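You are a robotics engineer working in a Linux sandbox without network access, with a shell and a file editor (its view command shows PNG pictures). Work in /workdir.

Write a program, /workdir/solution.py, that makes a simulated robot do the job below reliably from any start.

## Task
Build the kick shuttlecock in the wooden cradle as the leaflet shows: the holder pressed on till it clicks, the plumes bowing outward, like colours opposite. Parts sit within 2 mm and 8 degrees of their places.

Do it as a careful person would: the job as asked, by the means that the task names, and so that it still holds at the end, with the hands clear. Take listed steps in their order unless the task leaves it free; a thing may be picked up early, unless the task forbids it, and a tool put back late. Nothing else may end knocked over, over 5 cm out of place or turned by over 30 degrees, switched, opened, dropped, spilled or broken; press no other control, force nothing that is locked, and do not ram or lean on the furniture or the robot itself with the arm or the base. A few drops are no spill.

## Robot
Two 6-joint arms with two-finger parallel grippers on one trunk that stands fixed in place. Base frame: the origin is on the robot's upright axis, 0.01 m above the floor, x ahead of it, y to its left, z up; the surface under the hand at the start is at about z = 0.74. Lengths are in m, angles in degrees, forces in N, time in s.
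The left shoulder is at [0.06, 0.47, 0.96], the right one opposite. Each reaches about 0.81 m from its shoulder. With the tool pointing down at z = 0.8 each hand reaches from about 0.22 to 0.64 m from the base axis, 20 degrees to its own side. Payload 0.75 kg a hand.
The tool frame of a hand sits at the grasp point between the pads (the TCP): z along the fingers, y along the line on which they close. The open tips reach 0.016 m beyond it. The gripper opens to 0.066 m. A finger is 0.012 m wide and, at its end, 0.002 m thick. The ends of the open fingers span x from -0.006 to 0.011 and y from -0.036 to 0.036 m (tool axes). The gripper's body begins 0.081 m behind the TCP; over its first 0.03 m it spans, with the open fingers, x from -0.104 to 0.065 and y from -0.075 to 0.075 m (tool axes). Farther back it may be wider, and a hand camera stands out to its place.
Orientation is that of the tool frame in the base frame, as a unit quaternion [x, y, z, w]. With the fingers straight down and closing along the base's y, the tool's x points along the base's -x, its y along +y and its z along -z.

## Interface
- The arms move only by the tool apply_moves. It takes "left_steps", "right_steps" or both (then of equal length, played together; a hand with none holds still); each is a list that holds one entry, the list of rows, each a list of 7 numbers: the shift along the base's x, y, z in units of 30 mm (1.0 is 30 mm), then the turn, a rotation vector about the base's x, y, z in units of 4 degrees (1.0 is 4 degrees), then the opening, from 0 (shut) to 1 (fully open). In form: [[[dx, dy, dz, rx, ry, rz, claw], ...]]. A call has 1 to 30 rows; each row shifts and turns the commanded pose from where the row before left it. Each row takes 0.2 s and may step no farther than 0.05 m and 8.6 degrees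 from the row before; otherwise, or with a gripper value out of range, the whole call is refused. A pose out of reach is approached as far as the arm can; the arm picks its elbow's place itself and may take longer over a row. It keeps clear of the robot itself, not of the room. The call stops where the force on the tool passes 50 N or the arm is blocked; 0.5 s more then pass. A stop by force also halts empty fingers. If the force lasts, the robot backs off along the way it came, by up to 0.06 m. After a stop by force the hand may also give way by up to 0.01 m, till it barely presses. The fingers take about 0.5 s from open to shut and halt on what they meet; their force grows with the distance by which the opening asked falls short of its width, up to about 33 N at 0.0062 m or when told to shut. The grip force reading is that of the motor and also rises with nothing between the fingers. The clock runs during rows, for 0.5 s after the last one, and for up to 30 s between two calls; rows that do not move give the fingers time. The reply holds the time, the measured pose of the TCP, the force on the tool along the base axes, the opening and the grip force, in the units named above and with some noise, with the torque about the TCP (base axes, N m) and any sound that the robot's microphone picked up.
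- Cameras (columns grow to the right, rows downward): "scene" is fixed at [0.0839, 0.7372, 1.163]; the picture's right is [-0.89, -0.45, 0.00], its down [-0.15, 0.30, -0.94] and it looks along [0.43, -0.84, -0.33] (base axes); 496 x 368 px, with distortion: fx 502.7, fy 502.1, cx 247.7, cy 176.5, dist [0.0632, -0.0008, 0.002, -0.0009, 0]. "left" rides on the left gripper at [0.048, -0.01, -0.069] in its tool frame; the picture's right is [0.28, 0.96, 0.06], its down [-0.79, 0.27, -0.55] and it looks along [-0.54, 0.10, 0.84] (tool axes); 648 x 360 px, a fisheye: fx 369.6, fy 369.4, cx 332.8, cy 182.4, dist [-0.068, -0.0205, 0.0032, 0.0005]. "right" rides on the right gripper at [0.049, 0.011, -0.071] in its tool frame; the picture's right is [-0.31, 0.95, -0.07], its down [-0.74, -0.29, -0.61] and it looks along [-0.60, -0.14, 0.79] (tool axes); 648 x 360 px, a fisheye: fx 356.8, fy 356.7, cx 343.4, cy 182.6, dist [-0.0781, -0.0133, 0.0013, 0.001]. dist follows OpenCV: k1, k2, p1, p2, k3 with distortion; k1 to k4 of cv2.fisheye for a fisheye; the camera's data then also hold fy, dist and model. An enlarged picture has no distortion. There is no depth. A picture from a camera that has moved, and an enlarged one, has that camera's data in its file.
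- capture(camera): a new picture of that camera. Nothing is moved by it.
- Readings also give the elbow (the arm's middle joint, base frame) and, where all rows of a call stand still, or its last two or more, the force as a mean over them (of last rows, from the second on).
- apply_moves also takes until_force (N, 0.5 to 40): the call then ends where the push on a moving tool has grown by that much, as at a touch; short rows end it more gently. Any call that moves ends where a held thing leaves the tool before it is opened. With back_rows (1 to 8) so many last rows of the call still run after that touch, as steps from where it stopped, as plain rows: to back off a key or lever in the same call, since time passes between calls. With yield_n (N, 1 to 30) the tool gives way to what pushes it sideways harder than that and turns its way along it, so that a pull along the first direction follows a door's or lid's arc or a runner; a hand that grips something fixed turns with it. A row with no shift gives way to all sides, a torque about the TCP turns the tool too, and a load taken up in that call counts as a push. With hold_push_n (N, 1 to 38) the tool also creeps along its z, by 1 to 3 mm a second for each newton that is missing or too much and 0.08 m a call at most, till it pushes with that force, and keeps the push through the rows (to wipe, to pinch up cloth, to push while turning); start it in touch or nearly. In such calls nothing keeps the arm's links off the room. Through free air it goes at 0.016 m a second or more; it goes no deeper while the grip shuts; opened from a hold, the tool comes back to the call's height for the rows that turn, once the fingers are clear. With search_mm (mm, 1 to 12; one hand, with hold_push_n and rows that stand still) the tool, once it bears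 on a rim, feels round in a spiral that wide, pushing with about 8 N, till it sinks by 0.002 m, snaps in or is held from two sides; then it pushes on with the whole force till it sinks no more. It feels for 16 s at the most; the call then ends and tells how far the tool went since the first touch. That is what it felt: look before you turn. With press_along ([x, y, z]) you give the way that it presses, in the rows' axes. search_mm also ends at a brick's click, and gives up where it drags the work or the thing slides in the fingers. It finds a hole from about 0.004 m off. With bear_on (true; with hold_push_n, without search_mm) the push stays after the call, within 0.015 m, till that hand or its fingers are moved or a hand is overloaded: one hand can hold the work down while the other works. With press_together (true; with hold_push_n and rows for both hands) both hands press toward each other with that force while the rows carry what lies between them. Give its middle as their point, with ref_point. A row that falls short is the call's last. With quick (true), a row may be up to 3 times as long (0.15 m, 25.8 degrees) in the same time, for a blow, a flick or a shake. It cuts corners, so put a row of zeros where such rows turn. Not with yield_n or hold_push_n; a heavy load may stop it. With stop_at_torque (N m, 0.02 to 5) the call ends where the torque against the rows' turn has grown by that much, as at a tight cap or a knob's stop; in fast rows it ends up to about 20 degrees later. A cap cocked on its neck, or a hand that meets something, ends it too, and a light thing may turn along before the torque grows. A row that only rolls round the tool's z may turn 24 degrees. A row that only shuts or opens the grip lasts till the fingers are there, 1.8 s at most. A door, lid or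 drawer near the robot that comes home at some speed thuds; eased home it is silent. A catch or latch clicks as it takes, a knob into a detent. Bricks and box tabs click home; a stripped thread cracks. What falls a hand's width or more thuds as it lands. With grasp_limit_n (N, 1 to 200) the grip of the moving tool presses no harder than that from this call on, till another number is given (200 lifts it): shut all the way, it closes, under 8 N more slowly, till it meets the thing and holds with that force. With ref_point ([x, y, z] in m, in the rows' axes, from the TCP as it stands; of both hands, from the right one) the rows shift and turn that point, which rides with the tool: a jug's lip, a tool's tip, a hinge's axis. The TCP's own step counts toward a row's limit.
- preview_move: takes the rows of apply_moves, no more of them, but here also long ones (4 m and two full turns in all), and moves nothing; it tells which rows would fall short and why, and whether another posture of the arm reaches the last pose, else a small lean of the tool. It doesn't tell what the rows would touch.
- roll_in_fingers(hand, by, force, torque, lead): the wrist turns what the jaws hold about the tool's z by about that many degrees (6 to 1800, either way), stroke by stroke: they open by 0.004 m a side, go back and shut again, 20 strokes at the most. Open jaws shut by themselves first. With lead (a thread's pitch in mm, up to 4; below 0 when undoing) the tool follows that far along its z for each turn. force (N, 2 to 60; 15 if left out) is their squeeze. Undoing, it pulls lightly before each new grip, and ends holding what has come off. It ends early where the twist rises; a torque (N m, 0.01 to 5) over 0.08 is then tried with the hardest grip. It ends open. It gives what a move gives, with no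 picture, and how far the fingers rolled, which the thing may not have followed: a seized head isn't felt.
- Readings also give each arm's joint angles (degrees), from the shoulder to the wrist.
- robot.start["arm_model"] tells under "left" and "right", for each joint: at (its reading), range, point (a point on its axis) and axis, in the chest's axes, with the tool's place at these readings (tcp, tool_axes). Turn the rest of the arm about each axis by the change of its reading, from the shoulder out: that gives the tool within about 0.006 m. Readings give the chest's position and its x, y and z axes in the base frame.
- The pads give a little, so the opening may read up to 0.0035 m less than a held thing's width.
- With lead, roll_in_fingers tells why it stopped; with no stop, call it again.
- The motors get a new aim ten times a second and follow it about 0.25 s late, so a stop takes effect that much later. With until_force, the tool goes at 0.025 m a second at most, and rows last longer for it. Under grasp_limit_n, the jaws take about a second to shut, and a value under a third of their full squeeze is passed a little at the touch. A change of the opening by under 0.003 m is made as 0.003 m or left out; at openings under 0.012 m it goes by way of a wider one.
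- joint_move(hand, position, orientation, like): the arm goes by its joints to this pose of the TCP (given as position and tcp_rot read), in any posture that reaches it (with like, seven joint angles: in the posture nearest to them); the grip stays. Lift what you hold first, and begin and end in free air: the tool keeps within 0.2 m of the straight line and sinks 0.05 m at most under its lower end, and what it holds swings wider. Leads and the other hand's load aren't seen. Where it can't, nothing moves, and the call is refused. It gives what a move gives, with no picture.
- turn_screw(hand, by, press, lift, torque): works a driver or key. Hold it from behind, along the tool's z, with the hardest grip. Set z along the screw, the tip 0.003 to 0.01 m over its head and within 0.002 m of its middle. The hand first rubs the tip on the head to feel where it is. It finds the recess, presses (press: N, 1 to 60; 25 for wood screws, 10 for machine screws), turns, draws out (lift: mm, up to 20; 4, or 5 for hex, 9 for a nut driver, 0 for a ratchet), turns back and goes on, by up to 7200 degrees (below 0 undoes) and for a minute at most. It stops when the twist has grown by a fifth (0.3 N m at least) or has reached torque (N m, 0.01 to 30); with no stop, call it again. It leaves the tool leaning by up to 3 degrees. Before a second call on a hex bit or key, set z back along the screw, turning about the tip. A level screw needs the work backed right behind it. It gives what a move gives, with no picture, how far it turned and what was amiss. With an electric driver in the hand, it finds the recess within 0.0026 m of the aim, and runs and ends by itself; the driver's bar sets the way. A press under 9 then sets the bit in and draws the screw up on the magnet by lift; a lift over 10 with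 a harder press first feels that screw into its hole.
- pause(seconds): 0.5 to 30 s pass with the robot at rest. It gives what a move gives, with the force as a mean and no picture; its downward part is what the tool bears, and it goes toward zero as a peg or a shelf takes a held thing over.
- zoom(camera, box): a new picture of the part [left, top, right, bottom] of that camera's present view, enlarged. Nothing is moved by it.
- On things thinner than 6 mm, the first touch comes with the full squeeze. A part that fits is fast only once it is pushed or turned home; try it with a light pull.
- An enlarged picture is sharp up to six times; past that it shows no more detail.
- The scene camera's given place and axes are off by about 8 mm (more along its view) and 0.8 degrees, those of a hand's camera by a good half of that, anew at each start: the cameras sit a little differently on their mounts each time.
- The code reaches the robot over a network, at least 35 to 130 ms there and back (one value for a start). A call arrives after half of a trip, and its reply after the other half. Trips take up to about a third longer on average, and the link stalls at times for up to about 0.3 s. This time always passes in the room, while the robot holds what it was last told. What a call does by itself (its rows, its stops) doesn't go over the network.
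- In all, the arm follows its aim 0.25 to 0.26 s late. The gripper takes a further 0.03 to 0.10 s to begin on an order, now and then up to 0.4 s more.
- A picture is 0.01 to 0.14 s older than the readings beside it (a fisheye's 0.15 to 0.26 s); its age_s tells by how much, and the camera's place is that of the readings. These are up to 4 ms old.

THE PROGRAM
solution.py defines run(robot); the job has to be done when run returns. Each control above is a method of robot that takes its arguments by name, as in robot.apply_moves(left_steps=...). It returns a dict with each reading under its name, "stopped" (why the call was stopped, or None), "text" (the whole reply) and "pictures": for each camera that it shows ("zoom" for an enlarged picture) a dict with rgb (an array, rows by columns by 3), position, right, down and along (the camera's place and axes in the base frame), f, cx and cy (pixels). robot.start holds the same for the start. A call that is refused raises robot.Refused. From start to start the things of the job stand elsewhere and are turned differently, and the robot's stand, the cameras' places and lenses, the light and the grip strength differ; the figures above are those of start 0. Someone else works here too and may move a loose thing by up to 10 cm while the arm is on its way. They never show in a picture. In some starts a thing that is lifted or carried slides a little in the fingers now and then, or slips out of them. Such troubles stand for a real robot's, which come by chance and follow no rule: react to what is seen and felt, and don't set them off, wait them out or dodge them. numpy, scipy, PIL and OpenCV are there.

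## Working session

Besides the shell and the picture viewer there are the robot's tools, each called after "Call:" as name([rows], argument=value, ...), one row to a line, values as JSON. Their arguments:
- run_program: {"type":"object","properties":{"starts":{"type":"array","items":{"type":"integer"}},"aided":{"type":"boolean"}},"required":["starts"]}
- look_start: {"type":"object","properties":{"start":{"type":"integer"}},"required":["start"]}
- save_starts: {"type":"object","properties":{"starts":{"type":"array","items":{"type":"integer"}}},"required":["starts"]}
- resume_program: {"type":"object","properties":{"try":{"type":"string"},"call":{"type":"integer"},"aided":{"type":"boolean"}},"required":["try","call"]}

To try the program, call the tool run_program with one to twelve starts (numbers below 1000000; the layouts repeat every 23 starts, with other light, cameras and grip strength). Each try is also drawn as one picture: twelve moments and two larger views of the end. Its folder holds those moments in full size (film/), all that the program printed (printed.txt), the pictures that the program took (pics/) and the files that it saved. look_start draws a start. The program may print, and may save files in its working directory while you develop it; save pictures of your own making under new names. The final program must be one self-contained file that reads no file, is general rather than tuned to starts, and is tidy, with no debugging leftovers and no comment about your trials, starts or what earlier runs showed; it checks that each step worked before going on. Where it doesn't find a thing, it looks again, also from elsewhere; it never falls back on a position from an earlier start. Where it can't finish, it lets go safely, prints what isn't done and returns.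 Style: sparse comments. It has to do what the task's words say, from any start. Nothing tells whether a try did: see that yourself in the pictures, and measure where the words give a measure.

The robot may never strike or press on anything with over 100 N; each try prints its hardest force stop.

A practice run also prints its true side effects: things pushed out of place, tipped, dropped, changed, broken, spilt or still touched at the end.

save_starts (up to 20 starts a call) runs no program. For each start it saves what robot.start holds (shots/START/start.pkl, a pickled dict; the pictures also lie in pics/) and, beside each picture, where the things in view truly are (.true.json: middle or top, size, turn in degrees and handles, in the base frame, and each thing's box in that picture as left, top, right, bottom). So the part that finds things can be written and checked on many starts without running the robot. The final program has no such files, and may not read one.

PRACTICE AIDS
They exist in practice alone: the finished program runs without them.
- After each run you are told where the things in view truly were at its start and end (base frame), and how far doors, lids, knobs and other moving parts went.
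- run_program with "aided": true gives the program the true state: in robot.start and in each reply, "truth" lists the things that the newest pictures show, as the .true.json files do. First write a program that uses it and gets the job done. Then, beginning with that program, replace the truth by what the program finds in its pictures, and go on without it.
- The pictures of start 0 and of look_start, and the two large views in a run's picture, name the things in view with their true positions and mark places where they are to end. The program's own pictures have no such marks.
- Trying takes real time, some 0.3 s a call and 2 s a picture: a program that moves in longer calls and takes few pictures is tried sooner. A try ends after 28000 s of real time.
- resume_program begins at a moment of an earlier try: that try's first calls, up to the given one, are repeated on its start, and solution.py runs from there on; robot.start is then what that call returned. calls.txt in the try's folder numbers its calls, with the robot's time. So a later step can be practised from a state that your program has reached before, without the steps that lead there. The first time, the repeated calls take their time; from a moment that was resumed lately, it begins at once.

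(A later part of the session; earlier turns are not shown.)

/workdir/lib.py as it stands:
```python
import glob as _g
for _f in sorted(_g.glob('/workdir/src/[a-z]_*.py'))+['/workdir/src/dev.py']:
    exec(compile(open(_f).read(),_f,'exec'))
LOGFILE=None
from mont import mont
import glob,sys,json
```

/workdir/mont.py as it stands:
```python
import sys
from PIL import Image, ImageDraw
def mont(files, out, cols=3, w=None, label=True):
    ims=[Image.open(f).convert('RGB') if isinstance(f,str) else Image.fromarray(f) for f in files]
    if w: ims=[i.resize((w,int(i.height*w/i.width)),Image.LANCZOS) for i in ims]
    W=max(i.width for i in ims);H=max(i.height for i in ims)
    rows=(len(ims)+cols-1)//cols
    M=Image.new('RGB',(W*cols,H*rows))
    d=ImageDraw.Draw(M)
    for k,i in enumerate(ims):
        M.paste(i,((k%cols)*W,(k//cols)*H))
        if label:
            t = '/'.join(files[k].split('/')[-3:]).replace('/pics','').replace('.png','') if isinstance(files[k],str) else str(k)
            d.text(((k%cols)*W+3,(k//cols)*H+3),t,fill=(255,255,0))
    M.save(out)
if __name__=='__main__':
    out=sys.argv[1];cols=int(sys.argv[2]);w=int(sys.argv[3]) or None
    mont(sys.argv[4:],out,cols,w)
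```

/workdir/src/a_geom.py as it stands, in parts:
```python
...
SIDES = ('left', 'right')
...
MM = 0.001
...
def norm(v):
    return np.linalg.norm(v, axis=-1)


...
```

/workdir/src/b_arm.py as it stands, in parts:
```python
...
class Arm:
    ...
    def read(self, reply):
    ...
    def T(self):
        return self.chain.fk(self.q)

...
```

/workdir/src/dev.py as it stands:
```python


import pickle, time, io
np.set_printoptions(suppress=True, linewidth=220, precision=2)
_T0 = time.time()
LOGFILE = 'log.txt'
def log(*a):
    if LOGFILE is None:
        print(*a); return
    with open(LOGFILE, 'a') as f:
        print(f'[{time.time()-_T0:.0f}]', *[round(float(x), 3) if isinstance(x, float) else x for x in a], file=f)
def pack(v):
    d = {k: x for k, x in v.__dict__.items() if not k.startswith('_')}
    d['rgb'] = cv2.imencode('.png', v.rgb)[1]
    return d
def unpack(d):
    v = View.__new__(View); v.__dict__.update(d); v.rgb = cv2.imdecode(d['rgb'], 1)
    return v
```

View /workdir/v/a.png

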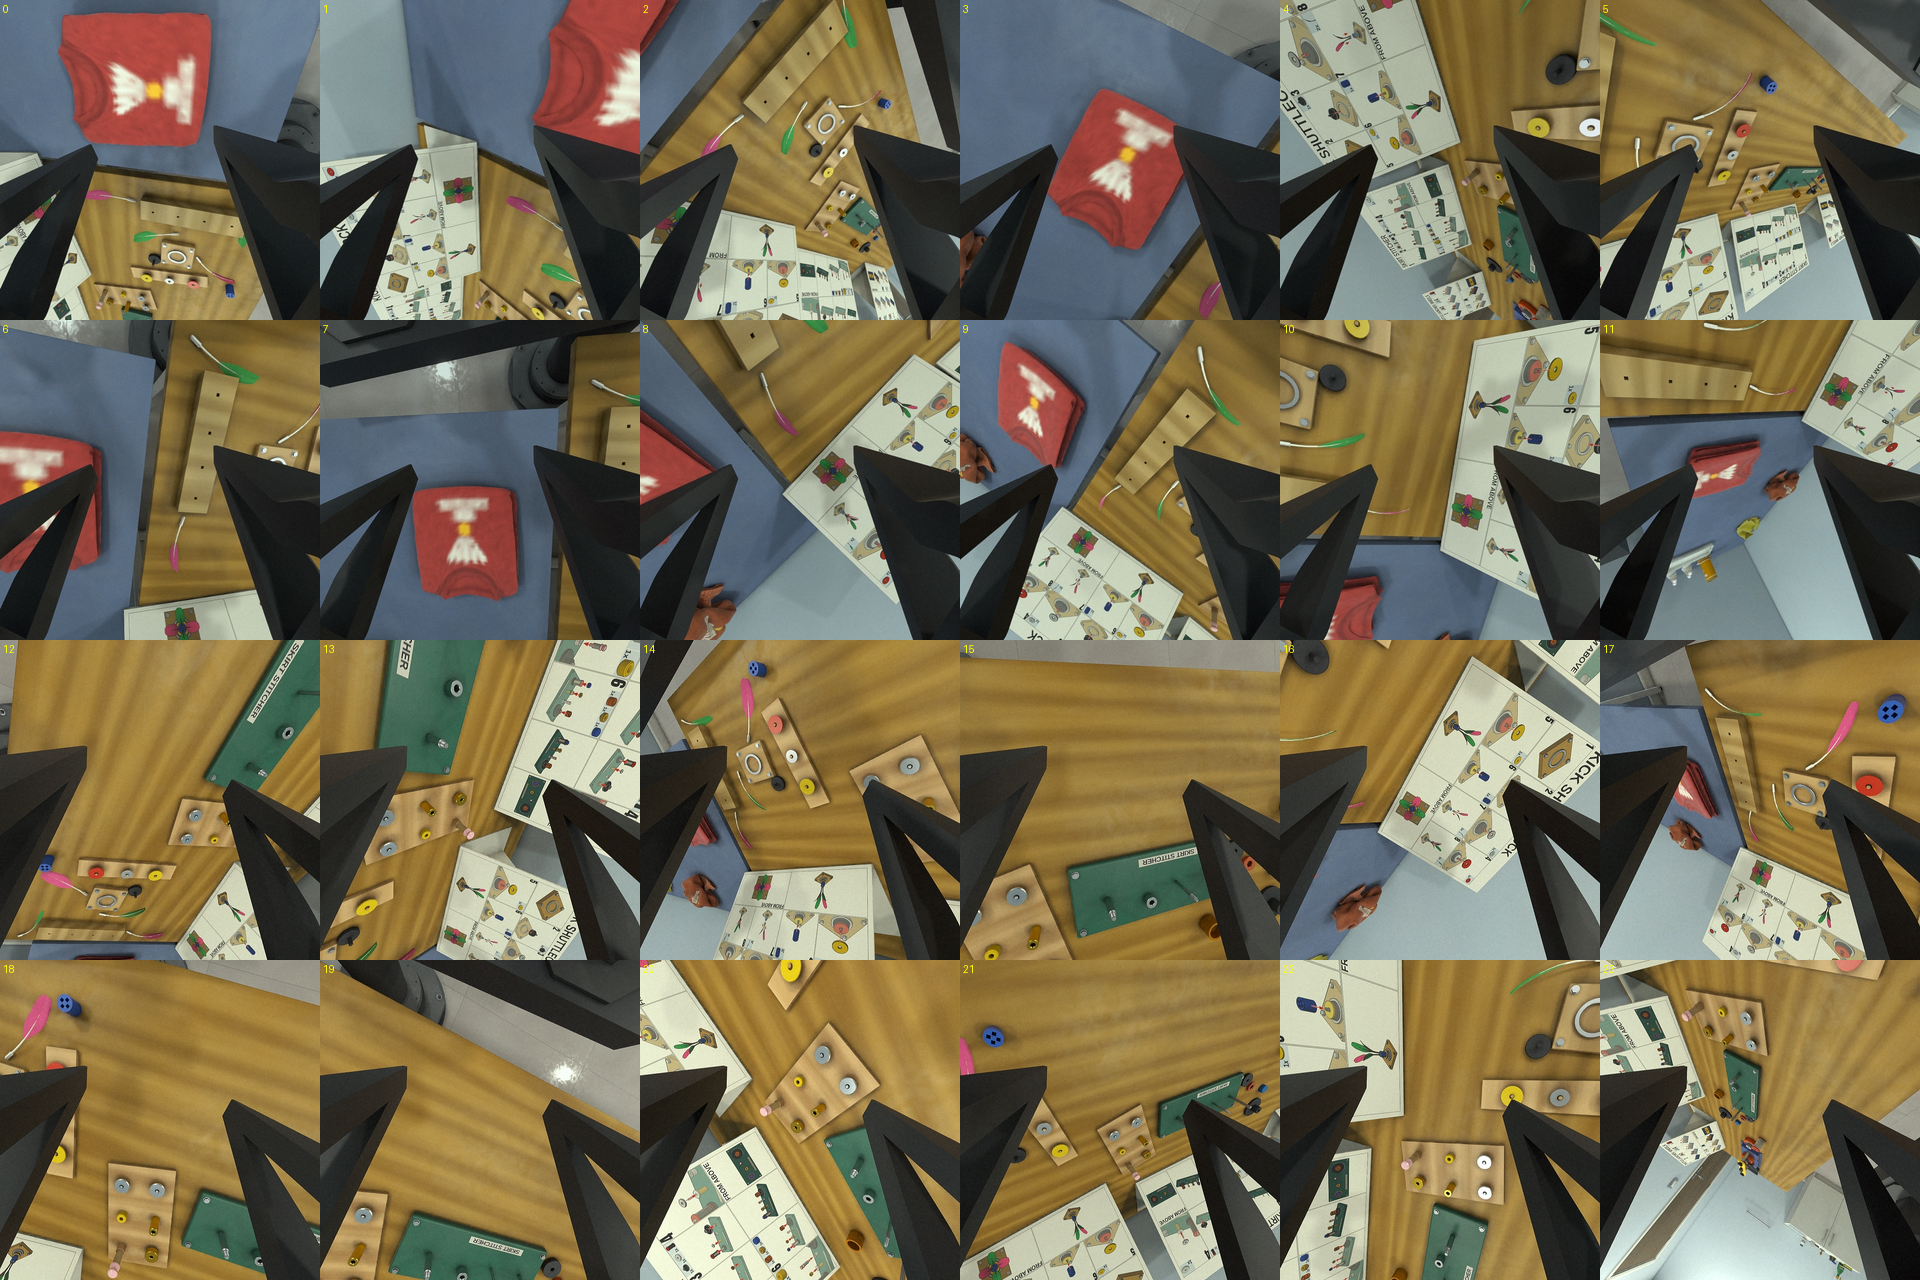

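```bash
cd /workdir && ls -l --time-style=full-iso runs/013_start*/log.pkl; cat > t6.py <<'E'
exec(open('lib.py').read())
def sweep(V,zs,lo=(.2,-.45),hi=(.76,.45),cell=.0015):
    size=(int((hi[1]-lo[1])/cell),int((hi[0]-lo[0])/cell))
    feats=[];
    masks={}
    for s in SIDES:
        b=np.percentile([cv2.cvtColor(v.rgb,cv2.COLOR_RGB2GRAY) for v in V if v.side==s],80,axis=0)
        masks[s]=cv2.erode(np.uint8(b>0.55*np.median(b)),np.ones((9,9))).astype(np.float32)
    for v in V:
        feats.append(np.dstack([np.log(cv2.GaussianBlur(v.rgb.astype(np.float32),(0,0),0.7)+10),masks[v.side]]))
    S=[];C=[];N=[]
    for z in zs:
        s1=0;s2=0;n=0;c=0
        for v,F in zip(V,feats):
            K=np.array([[v.f,0,v.centre[0]],[0,v.f,v.centre[1]],[0,0,1]])
            A=np.array([[0,-cell,hi[0]],[-cell,0,hi[1]],[0,0,z]])-np.outer(v.T[:3,3],[0,0,1])
            H=K@v.T[:3,:3].T@A
            W=cv2.warpPerspective(F,H,size,flags=cv2.INTER_LINEAR|cv2.WARP_INVERSE_MAP)
            if not hasattr(v,'_w'):
                jj,ii=np.meshgrid(np.arange(size[0]),np.arange(size[1]));P=np.dstack([jj,ii,np.ones_like(ii)])
                d=P@A.T;v._w=np.float32((P@H[2]>0)&(norm(d)<0.55))
            m=cv2.erode(np.float32(W[...,3]>.99)*v._w,np.ones((3,3)))
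            g=np.dstack([cv2.Sobel(W[...,:3],-1,1,0),cv2.Sobel(W[...,:3],-1,0,1)])/8
            e=(g*g).sum(2);k=m/np.sqrt(e+0.012**2)
            s1=s1+g*k[...,None];s2=s2+e*k*k;n=n+m;c=c+W[...,:3]*m[...,None]
        # mean pairwise agreement minus energy
        ag=((s1*s1).sum(2)-s2)/np.maximum(n*(n-1),2);en=s2/np.maximum(n,1)
        S.append(cv2.GaussianBlur(ag-0.4*en,(0,0),2));C.append(c/np.maximum(n,1)[...,None]);N.append(n)
    return np.array(S),np.array(C),np.array(N)
out=[]
for r,z0 in (('013_start0',.7405),('013_start2',.75)):
    L=pickle.load(open(f'runs/{r}/log.pkl','rb'))
    V=[unpack(d) for d in L['views']]
    zs=z0+np.arange(-6,62,2)*MM
    t=time.time();S,C,N=sweep(V,zs);print(time.time()-t)
    k=S.argmax(0);best=S.max(0)
    col=np.exp(np.take_along_axis(C,k[None,...,None],0)[0])-10
    h=cv2.applyColorMap(np.uint8(k*255/len(zs)),cv2.COLORMAP_TURBO)[...,::-1]*np.clip(best/0.1,0,1)[...,None]
    out+=[np.uint8(col.clip(0,255)),np.uint8(h),np.uint8(np.dstack([N[3]*20]*3).clip(0,255))]
mont(out,'v/a.png',3)
E
python t6.py
```

```text
-rw-r--r-- 1 agent agent 15038068 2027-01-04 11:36:02.845105789 +0000 runs/013_start0/log.pkl
-rw-r--r-- 1 agent agent 17253697 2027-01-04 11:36:04.933105865 +0000 runs/013_start2/log.pkl
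12.42598819732666
11.451956510543823
```

View /workdir/v/a.png

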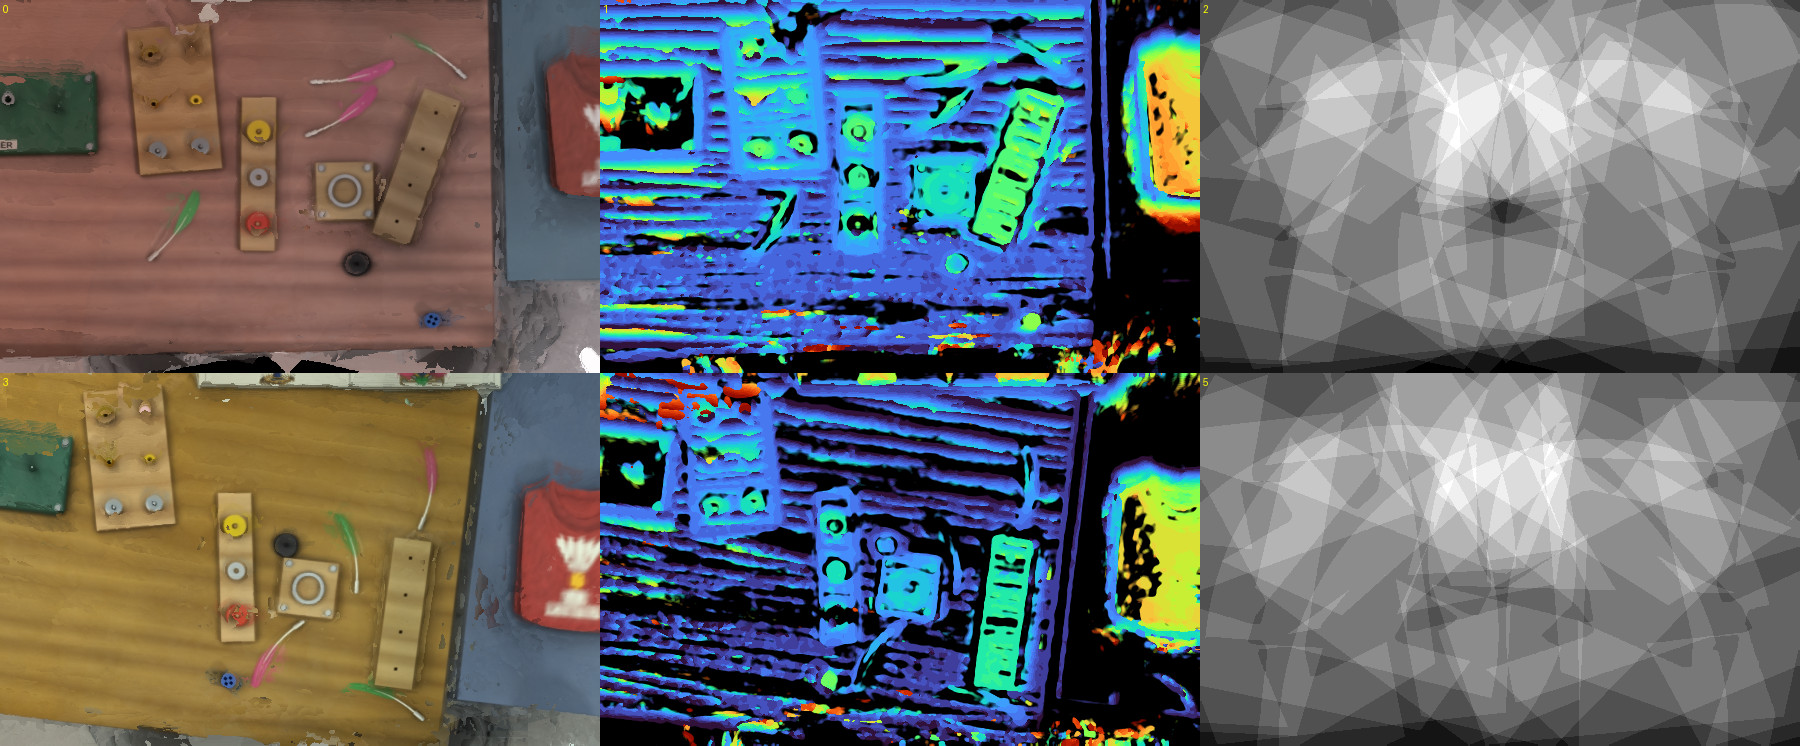

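Call:
run_program(starts=[1,3,4,5,6,7,8,9,10,12,13,14], aided=true)

```text
start 1: the program ran to its end; ended at 85 s after 50 calls; force stops 0; side effects: none; picture: runs/014_start1/film.png
truly, at the start (base frame, m): rubber foot middle [0.278, -0.188, 0.763], turned -87.0 degrees; steel washer middle [0.432, -0.006, 0.768], turned -91.0 degrees; red disc middle [0.363, 0.007, 0.769], turned -102.0 degrees; yellow disc middle [0.501, -0.018, 0.769], turned 68.0 degrees; pink plume middle [0.46, 0.074, 0.754], turned 66.0 degrees; green plume middle [0.496, -0.153, 0.763], turned 50.0 degrees; pink plume middle [0.339, -0.101, 0.754], turned -174.0 degrees; green plume middle [0.576, -0.126, 0.753], turned 94.0 degrees; feather holder middle [0.272, -0.021, 0.763], turned 48.0 degrees; feather block middle [0.43, -0.223, 0.761], turned -111.0 degrees; peg board middle [0.438, -0.007, 0.762], turned -100.0 degrees; tension disc middle [0.516, 0.15, 0.77], turned 55.0 degrees; tension buffer middle [0.574, 0.108, 0.764], turned 55.0 degrees; tension disc middle [0.554, 0.203, 0.77], turned 55.0 degrees; thread guide middle [0.636, 0.064, 0.789], turned 55.0 degrees; parts board middle [0.597, 0.132, 0.763], turned -125.0 degrees
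truly, at the end (base frame, m): rubber foot middle [0.278, -0.188, 0.763], turned -87.0 degrees; steel washer middle [0.432, -0.006, 0.768], turned -91.0 degrees; red disc middle [0.363, 0.007, 0.769], turned -102.0 degrees; yellow disc middle [0.501, -0.018, 0.769], turned 68.0 degrees; pink plume middle [0.46, 0.074, 0.754], turned 66.0 degrees; green plume middle [0.496, -0.153, 0.763], turned 50.0 degrees; pink plume middle [0.339, -0.101, 0.754], turned -174.0 degrees; green plume middle [0.576, -0.126, 0.753], turned 94.0 degrees; feather holder middle [0.272, -0.021, 0.763], turned 48.0 degrees; peg board middle [0.438, -0.007, 0.762], turned -100.0 degrees; tension disc middle [0.516, 0.15, 0.77], turned 55.0 degrees; folded red t-shirt middle [0.465, -0.507, 0.781], turned -100.0 degrees; tension buffer middle [0.574, 0.108, 0.764], turned 55.0 degrees; tension disc middle [0.554, 0.203, 0.77], turned 55.0 degrees; folded red t-shirt middle [0.469, -0.504, 0.76], turned -102.0 degrees; thread guide middle [0.636, 0.064, 0.789], turned 55.0 degrees

start 3: the program ran to its end; ended at 86 s after 50 calls; force stops 0; side effects: none; picture: runs/014_start3/film.png
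truly, at the start (base frame, m): rubber foot middle [0.605, 0.056, 0.771], turned 151.0 degrees; steel washer middle [0.525, 0.198, 0.777], turned 40.0 degrees; red disc middle [0.584, 0.155, 0.778], turned -127.0 degrees; yellow disc middle [0.467, 0.243, 0.778], turned 36.0 degrees; pink plume middle [0.41, -0.059, 0.761], turned 63.0 degrees; green plume middle [0.655, -0.04, 0.761], turned -16.0 degrees; pink plume middle [0.308, 0.042, 0.761], turned 75.0 degrees; green plume middle [0.531, 0.031, 0.771], turned 43.0 degrees; feather holder middle [0.314, -0.025, 0.771], turned -96.0 degrees; feather block middle [0.477, -0.024, 0.769], turned -103.0 degrees; folded red t-shirt middle [0.502, -0.322, 0.789], turned -102.0 degrees; folded red t-shirt middle [0.506, -0.318, 0.768], turned -105.0 degrees; peg board middle [0.53, 0.195, 0.77], turned -127.0 degrees; tension disc middle [0.597, 0.294, 0.777], turned 60.0 degrees
truly, at the end (base frame, m): rubber foot middle [0.605, 0.056, 0.771], turned 151.0 degrees; steel washer middle [0.525, 0.198, 0.777], turned 40.0 degrees; red disc middle [0.584, 0.155, 0.778], turned -127.0 degrees; yellow disc middle [0.467, 0.243, 0.778], turned 36.0 degrees; pink plume middle [0.41, -0.059, 0.761], turned 63.0 degrees; green plume middle [0.655, -0.04, 0.761], turned -16.0 degrees; pink plume middle [0.308, 0.042, 0.761], turned 75.0 degrees; green plume middle [0.531, 0.031, 0.771], turned 43.0 degrees; feather holder middle [0.314, -0.025, 0.771], turned -96.0 degrees; feather block middle [0.477, -0.024, 0.769], turned -103.0 degrees; peg board middle [0.53, 0.195, 0.77], turned -127.0 degrees; folded red t-shirt middle [0.502, -0.322, 0.789], turned -102.0 degrees; folded red t-shirt middle [0.506, -0.318, 0.768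], turned -105.0 degrees; tension disc middle [0.597, 0.294, 0.777], turned 60.0 degrees

start 4: the program ran to its end; ended at 84 s after 50 calls; force stops 0; side effects: none; picture: runs/014_start4/film.png
truly, at the start (base frame, m): rubber foot middle [0.452, 0.09, 0.767], turned 102.0 degrees; steel washer middle [0.515, -0.004, 0.773], turned 50.0 degrees; red disc middle [0.586, -0.026, 0.774], turned -86.0 degrees; yellow disc middle [0.444, 0.015, 0.774], turned 61.0 degrees; pink plume middle [0.324, -0.008, 0.758], turned -44.0 degrees; green plume middle [0.345, 0.175, 0.758], turned -16.0 degrees; pink plume middle [0.496, -0.02, 0.763], turned 16.0 degrees; green plume middle [0.587, -0.042, 0.763], turned 32.0 degrees; feather holder middle [0.374, 0.054, 0.767], turned 7.0 degrees; feather block middle [0.409, -0.21, 0.784], turned -117.0 degrees; tension disc middle [0.486, 0.195, 0.773], turned 41.0 degrees; tension buffer middle [0.53, 0.143, 0.767], turned 41.0 degrees; thread guide middle [0.578, 0.088, 0.791], turned 41.0 degrees; tension disc middle [0.533, 0.236, 0.773], turned 41.0 degrees; peg board middle [0.521, -0.007, 0.766], turned -106.0 degrees; parts board middle [0.557, 0.16, 0.766], turned -139.0 degrees
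truly, at the end (base frame, m): rubber foot middle [0.452, 0.09, 0.767], turned 102.0 degrees; steel washer middle [0.515, -0.004, 0.773], turned 50.0 degrees; red disc middle [0.586, -0.026, 0.774], turned -86.0 degrees; yellow disc middle [0.444, 0.015, 0.774], turned 61.0 degrees; pink plume middle [0.324, -0.008, 0.758], turned -44.0 degrees; green plume middle [0.345, 0.175, 0.758], turned -16.0 degrees; pink plume middle [0.496, -0.02, 0.763], turned 16.0 degrees; green plume middle [0.587, -0.042, 0.763], turned 32.0 degrees; feather holder middle [0.374, 0.054, 0.767], turned 7.0 degrees; tension disc middle [0.486, 0.195, 0.773], turned 41.0 degrees; peg board middle [0.521, -0.007, 0.766], turned -106.0 degrees; thread guide middle [0.578, 0.088, 0.791], turned 41.0 degrees; folded red t-shirt middle [0.411, -0.474, 0.784], turned -103.0 degrees; tension buffer middle [0.53, 0.143, 0.767], turned 41.0 degrees; folded red t-shirt middle [0.415, -0.471, 0.764], turned -105.0 degrees; parts board middle [0.557, 0.16, 0.766], turned -139.0 degrees

start 5: the program ran to its end; ended at 84 s after 50 calls; force stops 0; side effects: none; picture: runs/014_start5/film.png
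truly, at the start (base frame, m): rubber foot middle [0.573, 0.013, 0.762], turned -77.0 degrees; steel washer middle [0.447, 0.185, 0.768], turned -91.0 degrees; red disc middle [0.52, 0.169, 0.768], turned 78.0 degrees; yellow disc middle [0.374, 0.2, 0.768], turned 101.0 degrees; pink plume middle [0.312, 0.006, 0.751], turned -65.0 degrees; green plume middle [0.671, 0.115, 0.751], turned -158.0 degrees; pink plume middle [0.405, 0.019, 0.76], turned -120.0 degrees; green plume middle [0.536, -0.146, 0.753], turned -92.0 degrees; feather holder middle [0.287, -0.105, 0.761], turned -130.0 degrees; feather block middle [0.473, -0.062, 0.759], turned -95.0 degrees; peg board middle [0.453, 0.183, 0.76], turned -102.0 degrees; tension disc middle [0.525, 0.304, 0.767], turned 66.0 degrees; folded red t-shirt middle [0.541, -0.353, 0.779], turned -93.0 degrees; folded red t-shirt middle [0.545, -0.35, 0.758], turned -96.0 degrees; tension buffer middle [0.588, 0.276, 0.762], turned 66.0 degrees; tension disc middle [0.551, 0.361, 0.767], turned 66.0 degrees
truly, at the end (base frame, m): rubber foot middle [0.573, 0.013, 0.762], turned -77.0 degrees; steel washer middle [0.447, 0.185, 0.768], turned -91.0 degrees; red disc middle [0.52, 0.169, 0.768], turned 78.0 degrees; yellow disc middle [0.374, 0.2, 0.768], turned 101.0 degrees; pink plume middle [0.312, 0.006, 0.751], turned -65.0 degrees; green plume middle [0.671, 0.115, 0.751], turned -158.0 degrees; pink plume middle [0.405, 0.019, 0.76], turned -120.0 degrees; green plume middle [0.536, -0.146, 0.753], turned -92.0 degrees; feather holder middle [0.287, -0.105, 0.761], turned -130.0 degrees; feather block middle [0.473, -0.062, 0.759], turned -95.0 degrees; peg board middle [0.453, 0.183, 0.76], turned -102.0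 degrees; folded red t-shirt middle [0.541, -0.353, 0.779], turned -93.0 degrees; tension disc middle [0.525, 0.304, 0.767], turned 66.0 degrees; folded red t-shirt middle [0.545, -0.35, 0.758], turned -96.0 degrees; tension buffer middle [0.588, 0.276, 0.762], turned 66.0 degrees; thread guide middle [0.655, 0.246, 0.785], turned 66.0 degrees

start 6: the program ran to its end; ended at 83 s after 50 calls; force stops 0; side effects: none; picture: runs/014_start6/film.png
truly, at the start (base frame, m): rubber foot middle [0.318, 0.059, 0.754], turned 139.0 degrees; steel washer middle [0.458, 0.16, 0.76], turned 122.0 degrees; red disc middle [0.531, 0.183, 0.761], turned -56.0 degrees; yellow disc middle [0.386, 0.137, 0.761], turned 124.0 degrees; pink plume middle [0.605, 0.046, 0.745], turned -23.0 degrees; green plume middle [0.689, 0.091, 0.745], turned -175.0 degrees; pink plume middle [0.494, -0.161, 0.745], turned -118.0 degrees; green plume middle [0.458, -0.034, 0.745], turned 120.0 degrees; feather holder middle [0.318, -0.038, 0.754], turned 9.0 degrees; feather block middle [0.527, -0.087, 0.752], turned -79.0 degrees; peg board middle [0.464, 0.162, 0.753], turned -73.0 degrees; tension disc middle [0.504, 0.272, 0.761], turned 112.0 degrees; tension disc middle [0.479, 0.335, 0.761], turned 112.0 degrees; brass pillar middle [0.548, 0.362, 0.763], turned 112.0 degrees; tension buffer middle [0.572, 0.3, 0.755], turned 112.0 degrees; parts board middle [0.565, 0.333, 0.753], turned -68.0 degrees
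truly, at the end (base frame, m): rubber foot middle [0.318, 0.059, 0.754], turned 139.0 degrees; steel washer middle [0.458, 0.16, 0.76], turned 122.0 degrees; red disc middle [0.531, 0.183, 0.761], turned -56.0 degrees; yellow disc middle [0.386, 0.137, 0.761], turned 124.0 degrees; pink plume middle [0.605, 0.046, 0.745], turned -23.0 degrees; green plume middle [0.689, 0.091, 0.745], turned -175.0 degrees; pink plume middle [0.494, -0.161, 0.745], turned -118.0 degrees; green plume middle [0.458, -0.034, 0.745], turned 120.0 degrees; feather holder middle [0.318, -0.038, 0.754], turned 9.0 degrees; peg board middle [0.464, 0.162, 0.753], turned -73.0 degrees; feather block middle [0.527, -0.087, 0.752], turned -79.0 degrees; tension disc middle [0.504, 0.272, 0.761], turned 112.0 degrees; tension disc middle [0.479, 0.335, 0.761], turned 112.0 degrees; tension buffer middle [0.572, 0.3, 0.755], turned 112.0 degrees

start 7: the program ran to its end; ended at 85 s after 50 calls; force stops 0; side effects: none; picture: runs/014_start7/film.png
truly, at the start (base frame, m): rubber foot middle [0.348, 0.098, 0.757], turned -158.0 degrees; steel washer middle [0.513, 0.04, 0.763], turned -115.0 degrees; red disc middle [0.583, 0.037, 0.763], turned -59.0 degrees; yellow disc middle [0.442, 0.041, 0.763], turned 89.0 degrees; pink plume middle [0.593, -0.084, 0.749], turned 144.0 degrees; green plume middle [0.416, -0.162, 0.749], turned 54.0 degrees; pink plume middle [0.382, -0.03, 0.749], turned -103.0 degrees; green plume middle [0.609, -0.129, 0.746], turned 31.0 degrees; feather holder middle [0.282, -0.084, 0.757], turned -143.0 degrees; tension disc middle [0.526, 0.155, 0.763], turned 100.0 degrees; feather block middle [0.497, -0.231, 0.755], turned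 -101.0 degrees; tension disc middle [0.515, 0.214, 0.763], turned 100.0 degrees; peg board middle [0.518, 0.039, 0.756], turned -91.0 degrees; brass pillar middle [0.58, 0.226, 0.768], turned 100.0 degrees; tension buffer middle [0.591, 0.166, 0.758], turned 100.0 degrees; parts board middle [0.59, 0.197, 0.756], turned -80.0 degrees
truly, at the end (base frame, m): rubber foot middle [0.348, 0.098, 0.757], turned -158.0 degrees; steel washer middle [0.513, 0.04, 0.763], turned -115.0 degrees; red disc middle [0.583, 0.037, 0.763], turned -59.0 degrees; yellow disc middle [0.442, 0.041, 0.763], turned 89.0 degrees; pink plume middle [0.593, -0.084, 0.749], turned 144.0 degrees; green plume middle [0.416, -0.162, 0.749], turned 54.0 degrees; pink plume middle [0.382, -0.03, 0.749], turned -103.0 degrees; green plume middle [0.609, -0.129, 0.746], turned 31.0 degrees; feather holder middle [0.282, -0.084, 0.757], turned -143.0 degrees; peg board middle [0.518, 0.039, 0.756], turned -91.0 degrees; tension disc middle [0.526, 0.155, 0.763], turned 100.0 degrees; tension disc middle [0.515, 0.214, 0.763], turned 100.0 degrees; folded red t-shirt middle [0.553, -0.49, 0.775], turned -92.0 degrees; tension buffer middle [0.591, 0.166, 0.758], turned 100.0 degrees; brass pillar middle [0.58, 0.226, 0.768], turned 100.0 degrees; folded red t-shirt middle [0.556, -0.486, 0.754], turned -95.0 degrees

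start 8: the program ran to its end; ended at 83 s after 50 calls; force stops 0; side effects: none; picture: runs/014_start8/film.png
truly, at the start (base frame, m): rubber foot middle [0.406, 0.32, 0.759], turned 67.0 degrees; steel washer middle [0.428, 0.228, 0.765], turned -50.0 degrees; red disc middle [0.494, 0.254, 0.766], turned 96.0 degrees; yellow disc middle [0.36, 0.202, 0.766], turned 117.0 degrees; pink plume middle [0.484, -0.082, 0.739], turned 75.0 degrees; green plume middle [0.322, -0.049, 0.747], turned 172.0 degrees; pink plume middle [0.631, 0.135, 0.751], turned 129.0 degrees; green plume middle [0.59, 0.089, 0.751], turned -77.0 degrees; feather holder middle [0.319, 0.085, 0.759], turned -37.0 degrees; feather block middle [0.508, 0.007, 0.776], turned -91.0 degrees; peg board middle [0.432, 0.23, 0.758], turned -69.0 degrees; tension disc middle [0.61, 0.373, 0.765], turned 126.0 degrees; folded red t-shirt middle [0.593, -0.279, 0.777], turned -90.0 degrees; tension disc middle [0.646, 0.323, 0.765], turned 126.0 degrees; folded red t-shirt middle [0.596, -0.275, 0.756], turned -93.0 degrees; brass pillar middle [0.664, 0.412, 0.769], turned 126.0 degrees
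truly, at the end (base frame, m): rubber foot middle [0.406, 0.32, 0.759], turned 67.0 degrees; steel washer middle [0.428, 0.228, 0.765], turned -50.0 degrees; red disc middle [0.494, 0.254, 0.766], turned 96.0 degrees; yellow disc middle [0.36, 0.202, 0.766], turned 117.0 degrees; pink plume middle [0.484, -0.082, 0.739], turned 75.0 degrees; green plume middle [0.322, -0.049, 0.747], turned 172.0 degrees; pink plume middle [0.631, 0.135, 0.751], turned 129.0 degrees; green plume middle [0.59, 0.089, 0.751], turned -77.0 degrees; feather holder middle [0.319, 0.085, 0.759], turned -37.0 degrees; feather block middle [0.508, 0.007, 0.776], turned -91.0 degrees; peg board middle [0.432, 0.23, 0.758], turned -69.0 degrees; folded red t-shirt middle [0.593, -0.279, 0.777], turned -90.0 degrees

start 9: the program ran to its end; ended at 83 s after 50 calls; force stops 0; side effects: none; picture: runs/014_start9/film.png
truly, at the start (base frame, m): 
truly, at the end (base frame, m):

start 10: the program ran to its end; ended at 86 s after 50 calls; force stops 0; side effects: none; picture: runs/014_start10/film.png
truly, at the start (base frame, m): rubber foot middle [0.322, 0.13, 0.766], turned -163.0 degrees; steel washer middle [0.515, 0.136, 0.772], turned -93.0 degrees; red disc middle [0.443, 0.122, 0.772], turned 104.0 degrees; yellow disc middle [0.587, 0.149, 0.772], turned 108.0 degrees; pink plume middle [0.31, 0.006, 0.757], turned -163.0 degrees; green plume middle [0.576, -0.026, 0.757], turned 96.0 degrees; pink plume middle [0.512, -0.175, 0.756], turned -105.0 degrees; green plume middle [0.535, 0.001, 0.758], turned 77.0 degrees; feather holder middle [0.404, -0.044, 0.766], turned -122.0 degrees; feather block middle [0.546, -0.109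, 0.764], turned -81.0 degrees; tension disc middle [0.501, 0.229, 0.773], turned 99.0 degrees; peg board middle [0.521, 0.136, 0.765], turned -79.0 degrees; tension disc middle [0.49, 0.295, 0.773], turned 99.0 degrees; tension buffer middle [0.573, 0.241, 0.767], turned 99.0 degrees; brass pillar middle [0.562, 0.307, 0.776], turned 99.0 degrees; parts board middle [0.572, 0.275, 0.766], turned -81.0 degrees
truly, at the end (base frame, m): rubber foot middle [0.322, 0.13, 0.766], turned -163.0 degrees; steel washer middle [0.515, 0.136, 0.772], turned -93.0 degrees; red disc middle [0.443, 0.122, 0.772], turned 104.0 degrees; yellow disc middle [0.587, 0.149, 0.772], turned 108.0 degrees; pink plume middle [0.31, 0.006, 0.757], turned -163.0 degrees; green plume middle [0.576, -0.026, 0.757], turned 96.0 degrees; pink plume middle [0.512, -0.175, 0.756], turned -105.0 degrees; green plume middle [0.535, 0.001, 0.758], turned 77.0 degrees; feather holder middle [0.404, -0.044, 0.766], turned -122.0 degrees; peg board middle [0.521, 0.136, 0.765], turned -79.0 degrees; tension disc middle [0.501, 0.229, 0.773], turned 99.0 degrees; tension disc middle [0.49, 0.295, 0.773], turned 99.0 degrees; feather block middle [0.546, -0.109, 0.764], turned -81.0 degrees; tension buffer middle [0.573, 0.241, 0.767], turned 99.0 degrees; parts board middle [0.572, 0.275, 0.766], turned -81.0 degrees; brass pillar middle [0.562, 0.307, 0.776], turned 99.0 degrees

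start 12: the program ran to its end; ended at 83 s after 50 calls; force stops 0; side effects: none; picture: runs/014_start12/film.png
truly, at the start (base frame, m): rubber foot middle [0.315, -0.045, 0.766], turned -138.0 degrees; steel washer middle [0.512, -0.002, 0.772], turned -100.0 degrees; red disc middle [0.438, 0.017, 0.773], turned 71.0 degrees; yellow disc middle [0.585, -0.022, 0.773], turned 88.0 degrees; pink plume middle [0.654, -0.255, 0.759], turned -174.0 degrees; green plume middle [0.31, -0.217, 0.755], turned -172.0 degrees; pink plume middle [0.433, -0.07, 0.764], turned -36.0 degrees; green plume middle [0.598, -0.308, 0.757], turned -113.0 degrees; feather holder middle [0.28, 0.054, 0.766], turned -108.0 degrees; peg board middle [0.517, -0.004, 0.765], turned -105.0 degrees; tension disc middle [0.607, 0.099, 0.772], turned 70.0 degrees; feather block middle [0.513, -0.233, 0.764], turned -98.0 degrees; tension disc middle [0.629, 0.159, 0.772], turned 70.0 degrees; tension buffer middle [0.672, 0.075, 0.766], turned 70.0 degrees; brass pillar middle [0.694, 0.135, 0.775], turned 70.0 degrees; parts board middle [0.688, 0.103, 0.765], turned -110.0 degrees
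truly, at the end (base frame, m): rubber foot middle [0.315, -0.045, 0.766], turned -138.0 degrees; steel washer middle [0.512, -0.002, 0.772], turned -100.0 degrees; red disc middle [0.438, 0.017, 0.773], turned 71.0 degrees; yellow disc middle [0.585, -0.022, 0.773], turned 88.0 degrees; pink plume middle [0.654, -0.255, 0.759], turned -174.0 degrees; green plume middle [0.31, -0.217, 0.755], turned -172.0 degrees; pink plume middle [0.433, -0.07, 0.764], turned -36.0 degrees; green plume middle [0.598, -0.308, 0.757], turned -113.0 degrees; feather holder middle [0.28, 0.054, 0.766], turned -108.0 degrees; peg board middle [0.517, -0.004, 0.765], turned -105.0 degrees; folded red t-shirt middle [0.508, -0.536, 0.783], turned -97.0 degrees; tension disc middle [0.607, 0.099, 0.772], turned 70.0 degrees; folded red t-shirt middle [0.511, -0.532, 0.762], turned -100.0 degrees; tension disc middle [0.629, 0.159, 0.772], turned 70.0 degrees; tension buffer middle [0.672, 0.075, 0.766], turned 70.0 degrees; feather block middle [0.513, -0.233, 0.764], turned -98.0 degrees

start 13: the program ran to its end; ended at 82 s after 50 calls; force stops 0; side effects: none; picture: runs/014_start13/film.png
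truly, at the start (base frame, m): rubber foot middle [0.648, 0.093, 0.761], turned 148.0 degrees; steel washer middle [0.493, 0.182, 0.767], turned -63.0 degrees; red disc middle [0.424, 0.171, 0.767], turned -73.0 degrees; yellow disc middle [0.562, 0.193, 0.767], turned -95.0 degrees; pink plume middle [0.323, -0.095, 0.753], turned 164.0 degrees; green plume middle [0.492, -0.117, 0.753], turned 60.0 degrees; pink plume middle [0.394, 0.048, 0.763], turned -82.0 degrees; green plume middle [0.55, 0.038, 0.761], turned 39.0 degrees; feather holder middle [0.289, 0.122, 0.761], turned 97.0 degrees; tension disc middle [0.531, 0.291, 0.769], turned 99.0 degrees; peg board middle [0.499, 0.183, 0.76], turned -81.0 degrees; tension disc middle [0.521, 0.356, 0.769], turned 99.0 degrees; tension buffer middle [0.602, 0.302, 0.762], turned 99.0 degrees; brass pillar middle [0.592, 0.367, 0.772], turned 99.0 degrees; parts board middle [0.602, 0.335, 0.761], turned -81.0 degrees; thread guide middle [0.678, 0.314, 0.787], turned 99.0 degrees
truly, at the end (base frame, m): rubber foot middle [0.648, 0.093, 0.761], turned 148.0 degrees; steel washer middle [0.493, 0.182, 0.767], turned -63.0 degrees; red disc middle [0.424, 0.171, 0.767], turned -73.0 degrees; yellow disc middle [0.562, 0.193, 0.767], turned -95.0 degrees; pink plume middle [0.323, -0.095, 0.753], turned 164.0 degrees; green plume middle [0.492, -0.117, 0.753], turned 60.0 degrees; pink plume middle [0.394, 0.048, 0.763], turned -82.0 degrees; green plume middle [0.55, 0.038, 0.761], turned 39.0 degrees; feather holder middle [0.289, 0.122, 0.761], turned 97.0 degrees; feather block middle [0.488, -0.076, 0.759], turned -89.0 degrees; peg board middle [0.499, 0.183, 0.76], turned -81.0 degrees; tension disc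 middle [0.531, 0.291, 0.769], turned 99.0 degrees; folded red t-shirt middle [0.584, -0.359, 0.779], turned -88.0 degrees; folded red t-shirt middle [0.587, -0.355, 0.758], turned -90.0 degrees; tension disc middle [0.521, 0.356, 0.769], turned 99.0 degrees; tension buffer middle [0.602, 0.302, 0.762], turned 99.0 degrees

start 14: the program ran to its end; ended at 86 s after 50 calls; force stops 0; side effects: none; picture: runs/014_start14/film.png
truly, at the start (base frame, m): rubber foot middle [0.362, 0.102, 0.769], turned -118.0 degrees; steel washer middle [0.542, 0.052, 0.775], turned -82.0 degrees; red disc middle [0.47, 0.059, 0.776], turned 93.0 degrees; yellow disc middle [0.613, 0.042, 0.776], turned 73.0 degrees; pink plume middle [0.647, -0.213, 0.759], turned 109.0 degrees; green plume middle [0.425, -0.074, 0.759], turned -41.0 degrees; pink plume middle [0.434, -0.249, 0.759], turned 47.0 degrees; green plume middle [0.655, -0.1, 0.759], turned 86.0 degrees; feather holder middle [0.284, -0.216, 0.769], turned -138.0 degrees; feather block middle [0.501, -0.21, 0.767], turned -94.0 degrees; peg board middle [0.547, 0.051, 0.768], turned -97.0 degrees; tension disc middle [0.534, 0.179, 0.777], turned 70.0 degrees; tension disc middle [0.556, 0.241, 0.777], turned 70.0 degrees; tension buffer middle [0.601, 0.155, 0.77], turned 70.0 degrees; folded red t-shirt middle [0.558, -0.485, 0.787], turned -93.0 degrees; folded red t-shirt middle [0.561, -0.481, 0.766], turned -95.0 degrees
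truly, at the end (base frame, m): rubber foot middle [0.362, 0.102, 0.769], turned -118.0 degrees; steel washer middle [0.542, 0.052, 0.775], turned -82.0 degrees; red disc middle [0.47, 0.059, 0.776], turned 93.0 degrees; yellow disc middle [0.613, 0.042, 0.776], turned 73.0 degrees; pink plume middle [0.647, -0.213, 0.759], turned 109.0 degrees; green plume middle [0.425, -0.074, 0.759], turned -41.0 degrees; pink plume middle [0.434, -0.249, 0.759], turned 47.0 degrees; green plume middle [0.655, -0.1, 0.759], turned 86.0 degrees; feather holder middle [0.284, -0.216, 0.769], turned -138.0 degrees; peg board middle [0.547, 0.051, 0.768], turned -97.0 degrees; tension disc middle [0.534, 0.179, 0.777], turned 70.0 degrees; folded red t-shirt middle [0.558, -0.485, 0.787], turned -93.0 degrees; tension disc middle [0.556, 0.241, 0.777], turned 70.0 degrees; tension buffer middle [0.601, 0.155, 0.77], turned 70.0 degrees; folded red t-shirt middle [0.561, -0.481, 0.766], turned -95.0 degrees; parts board middle [0.617, 0.184, 0.769], turned -110.0 degrees
```

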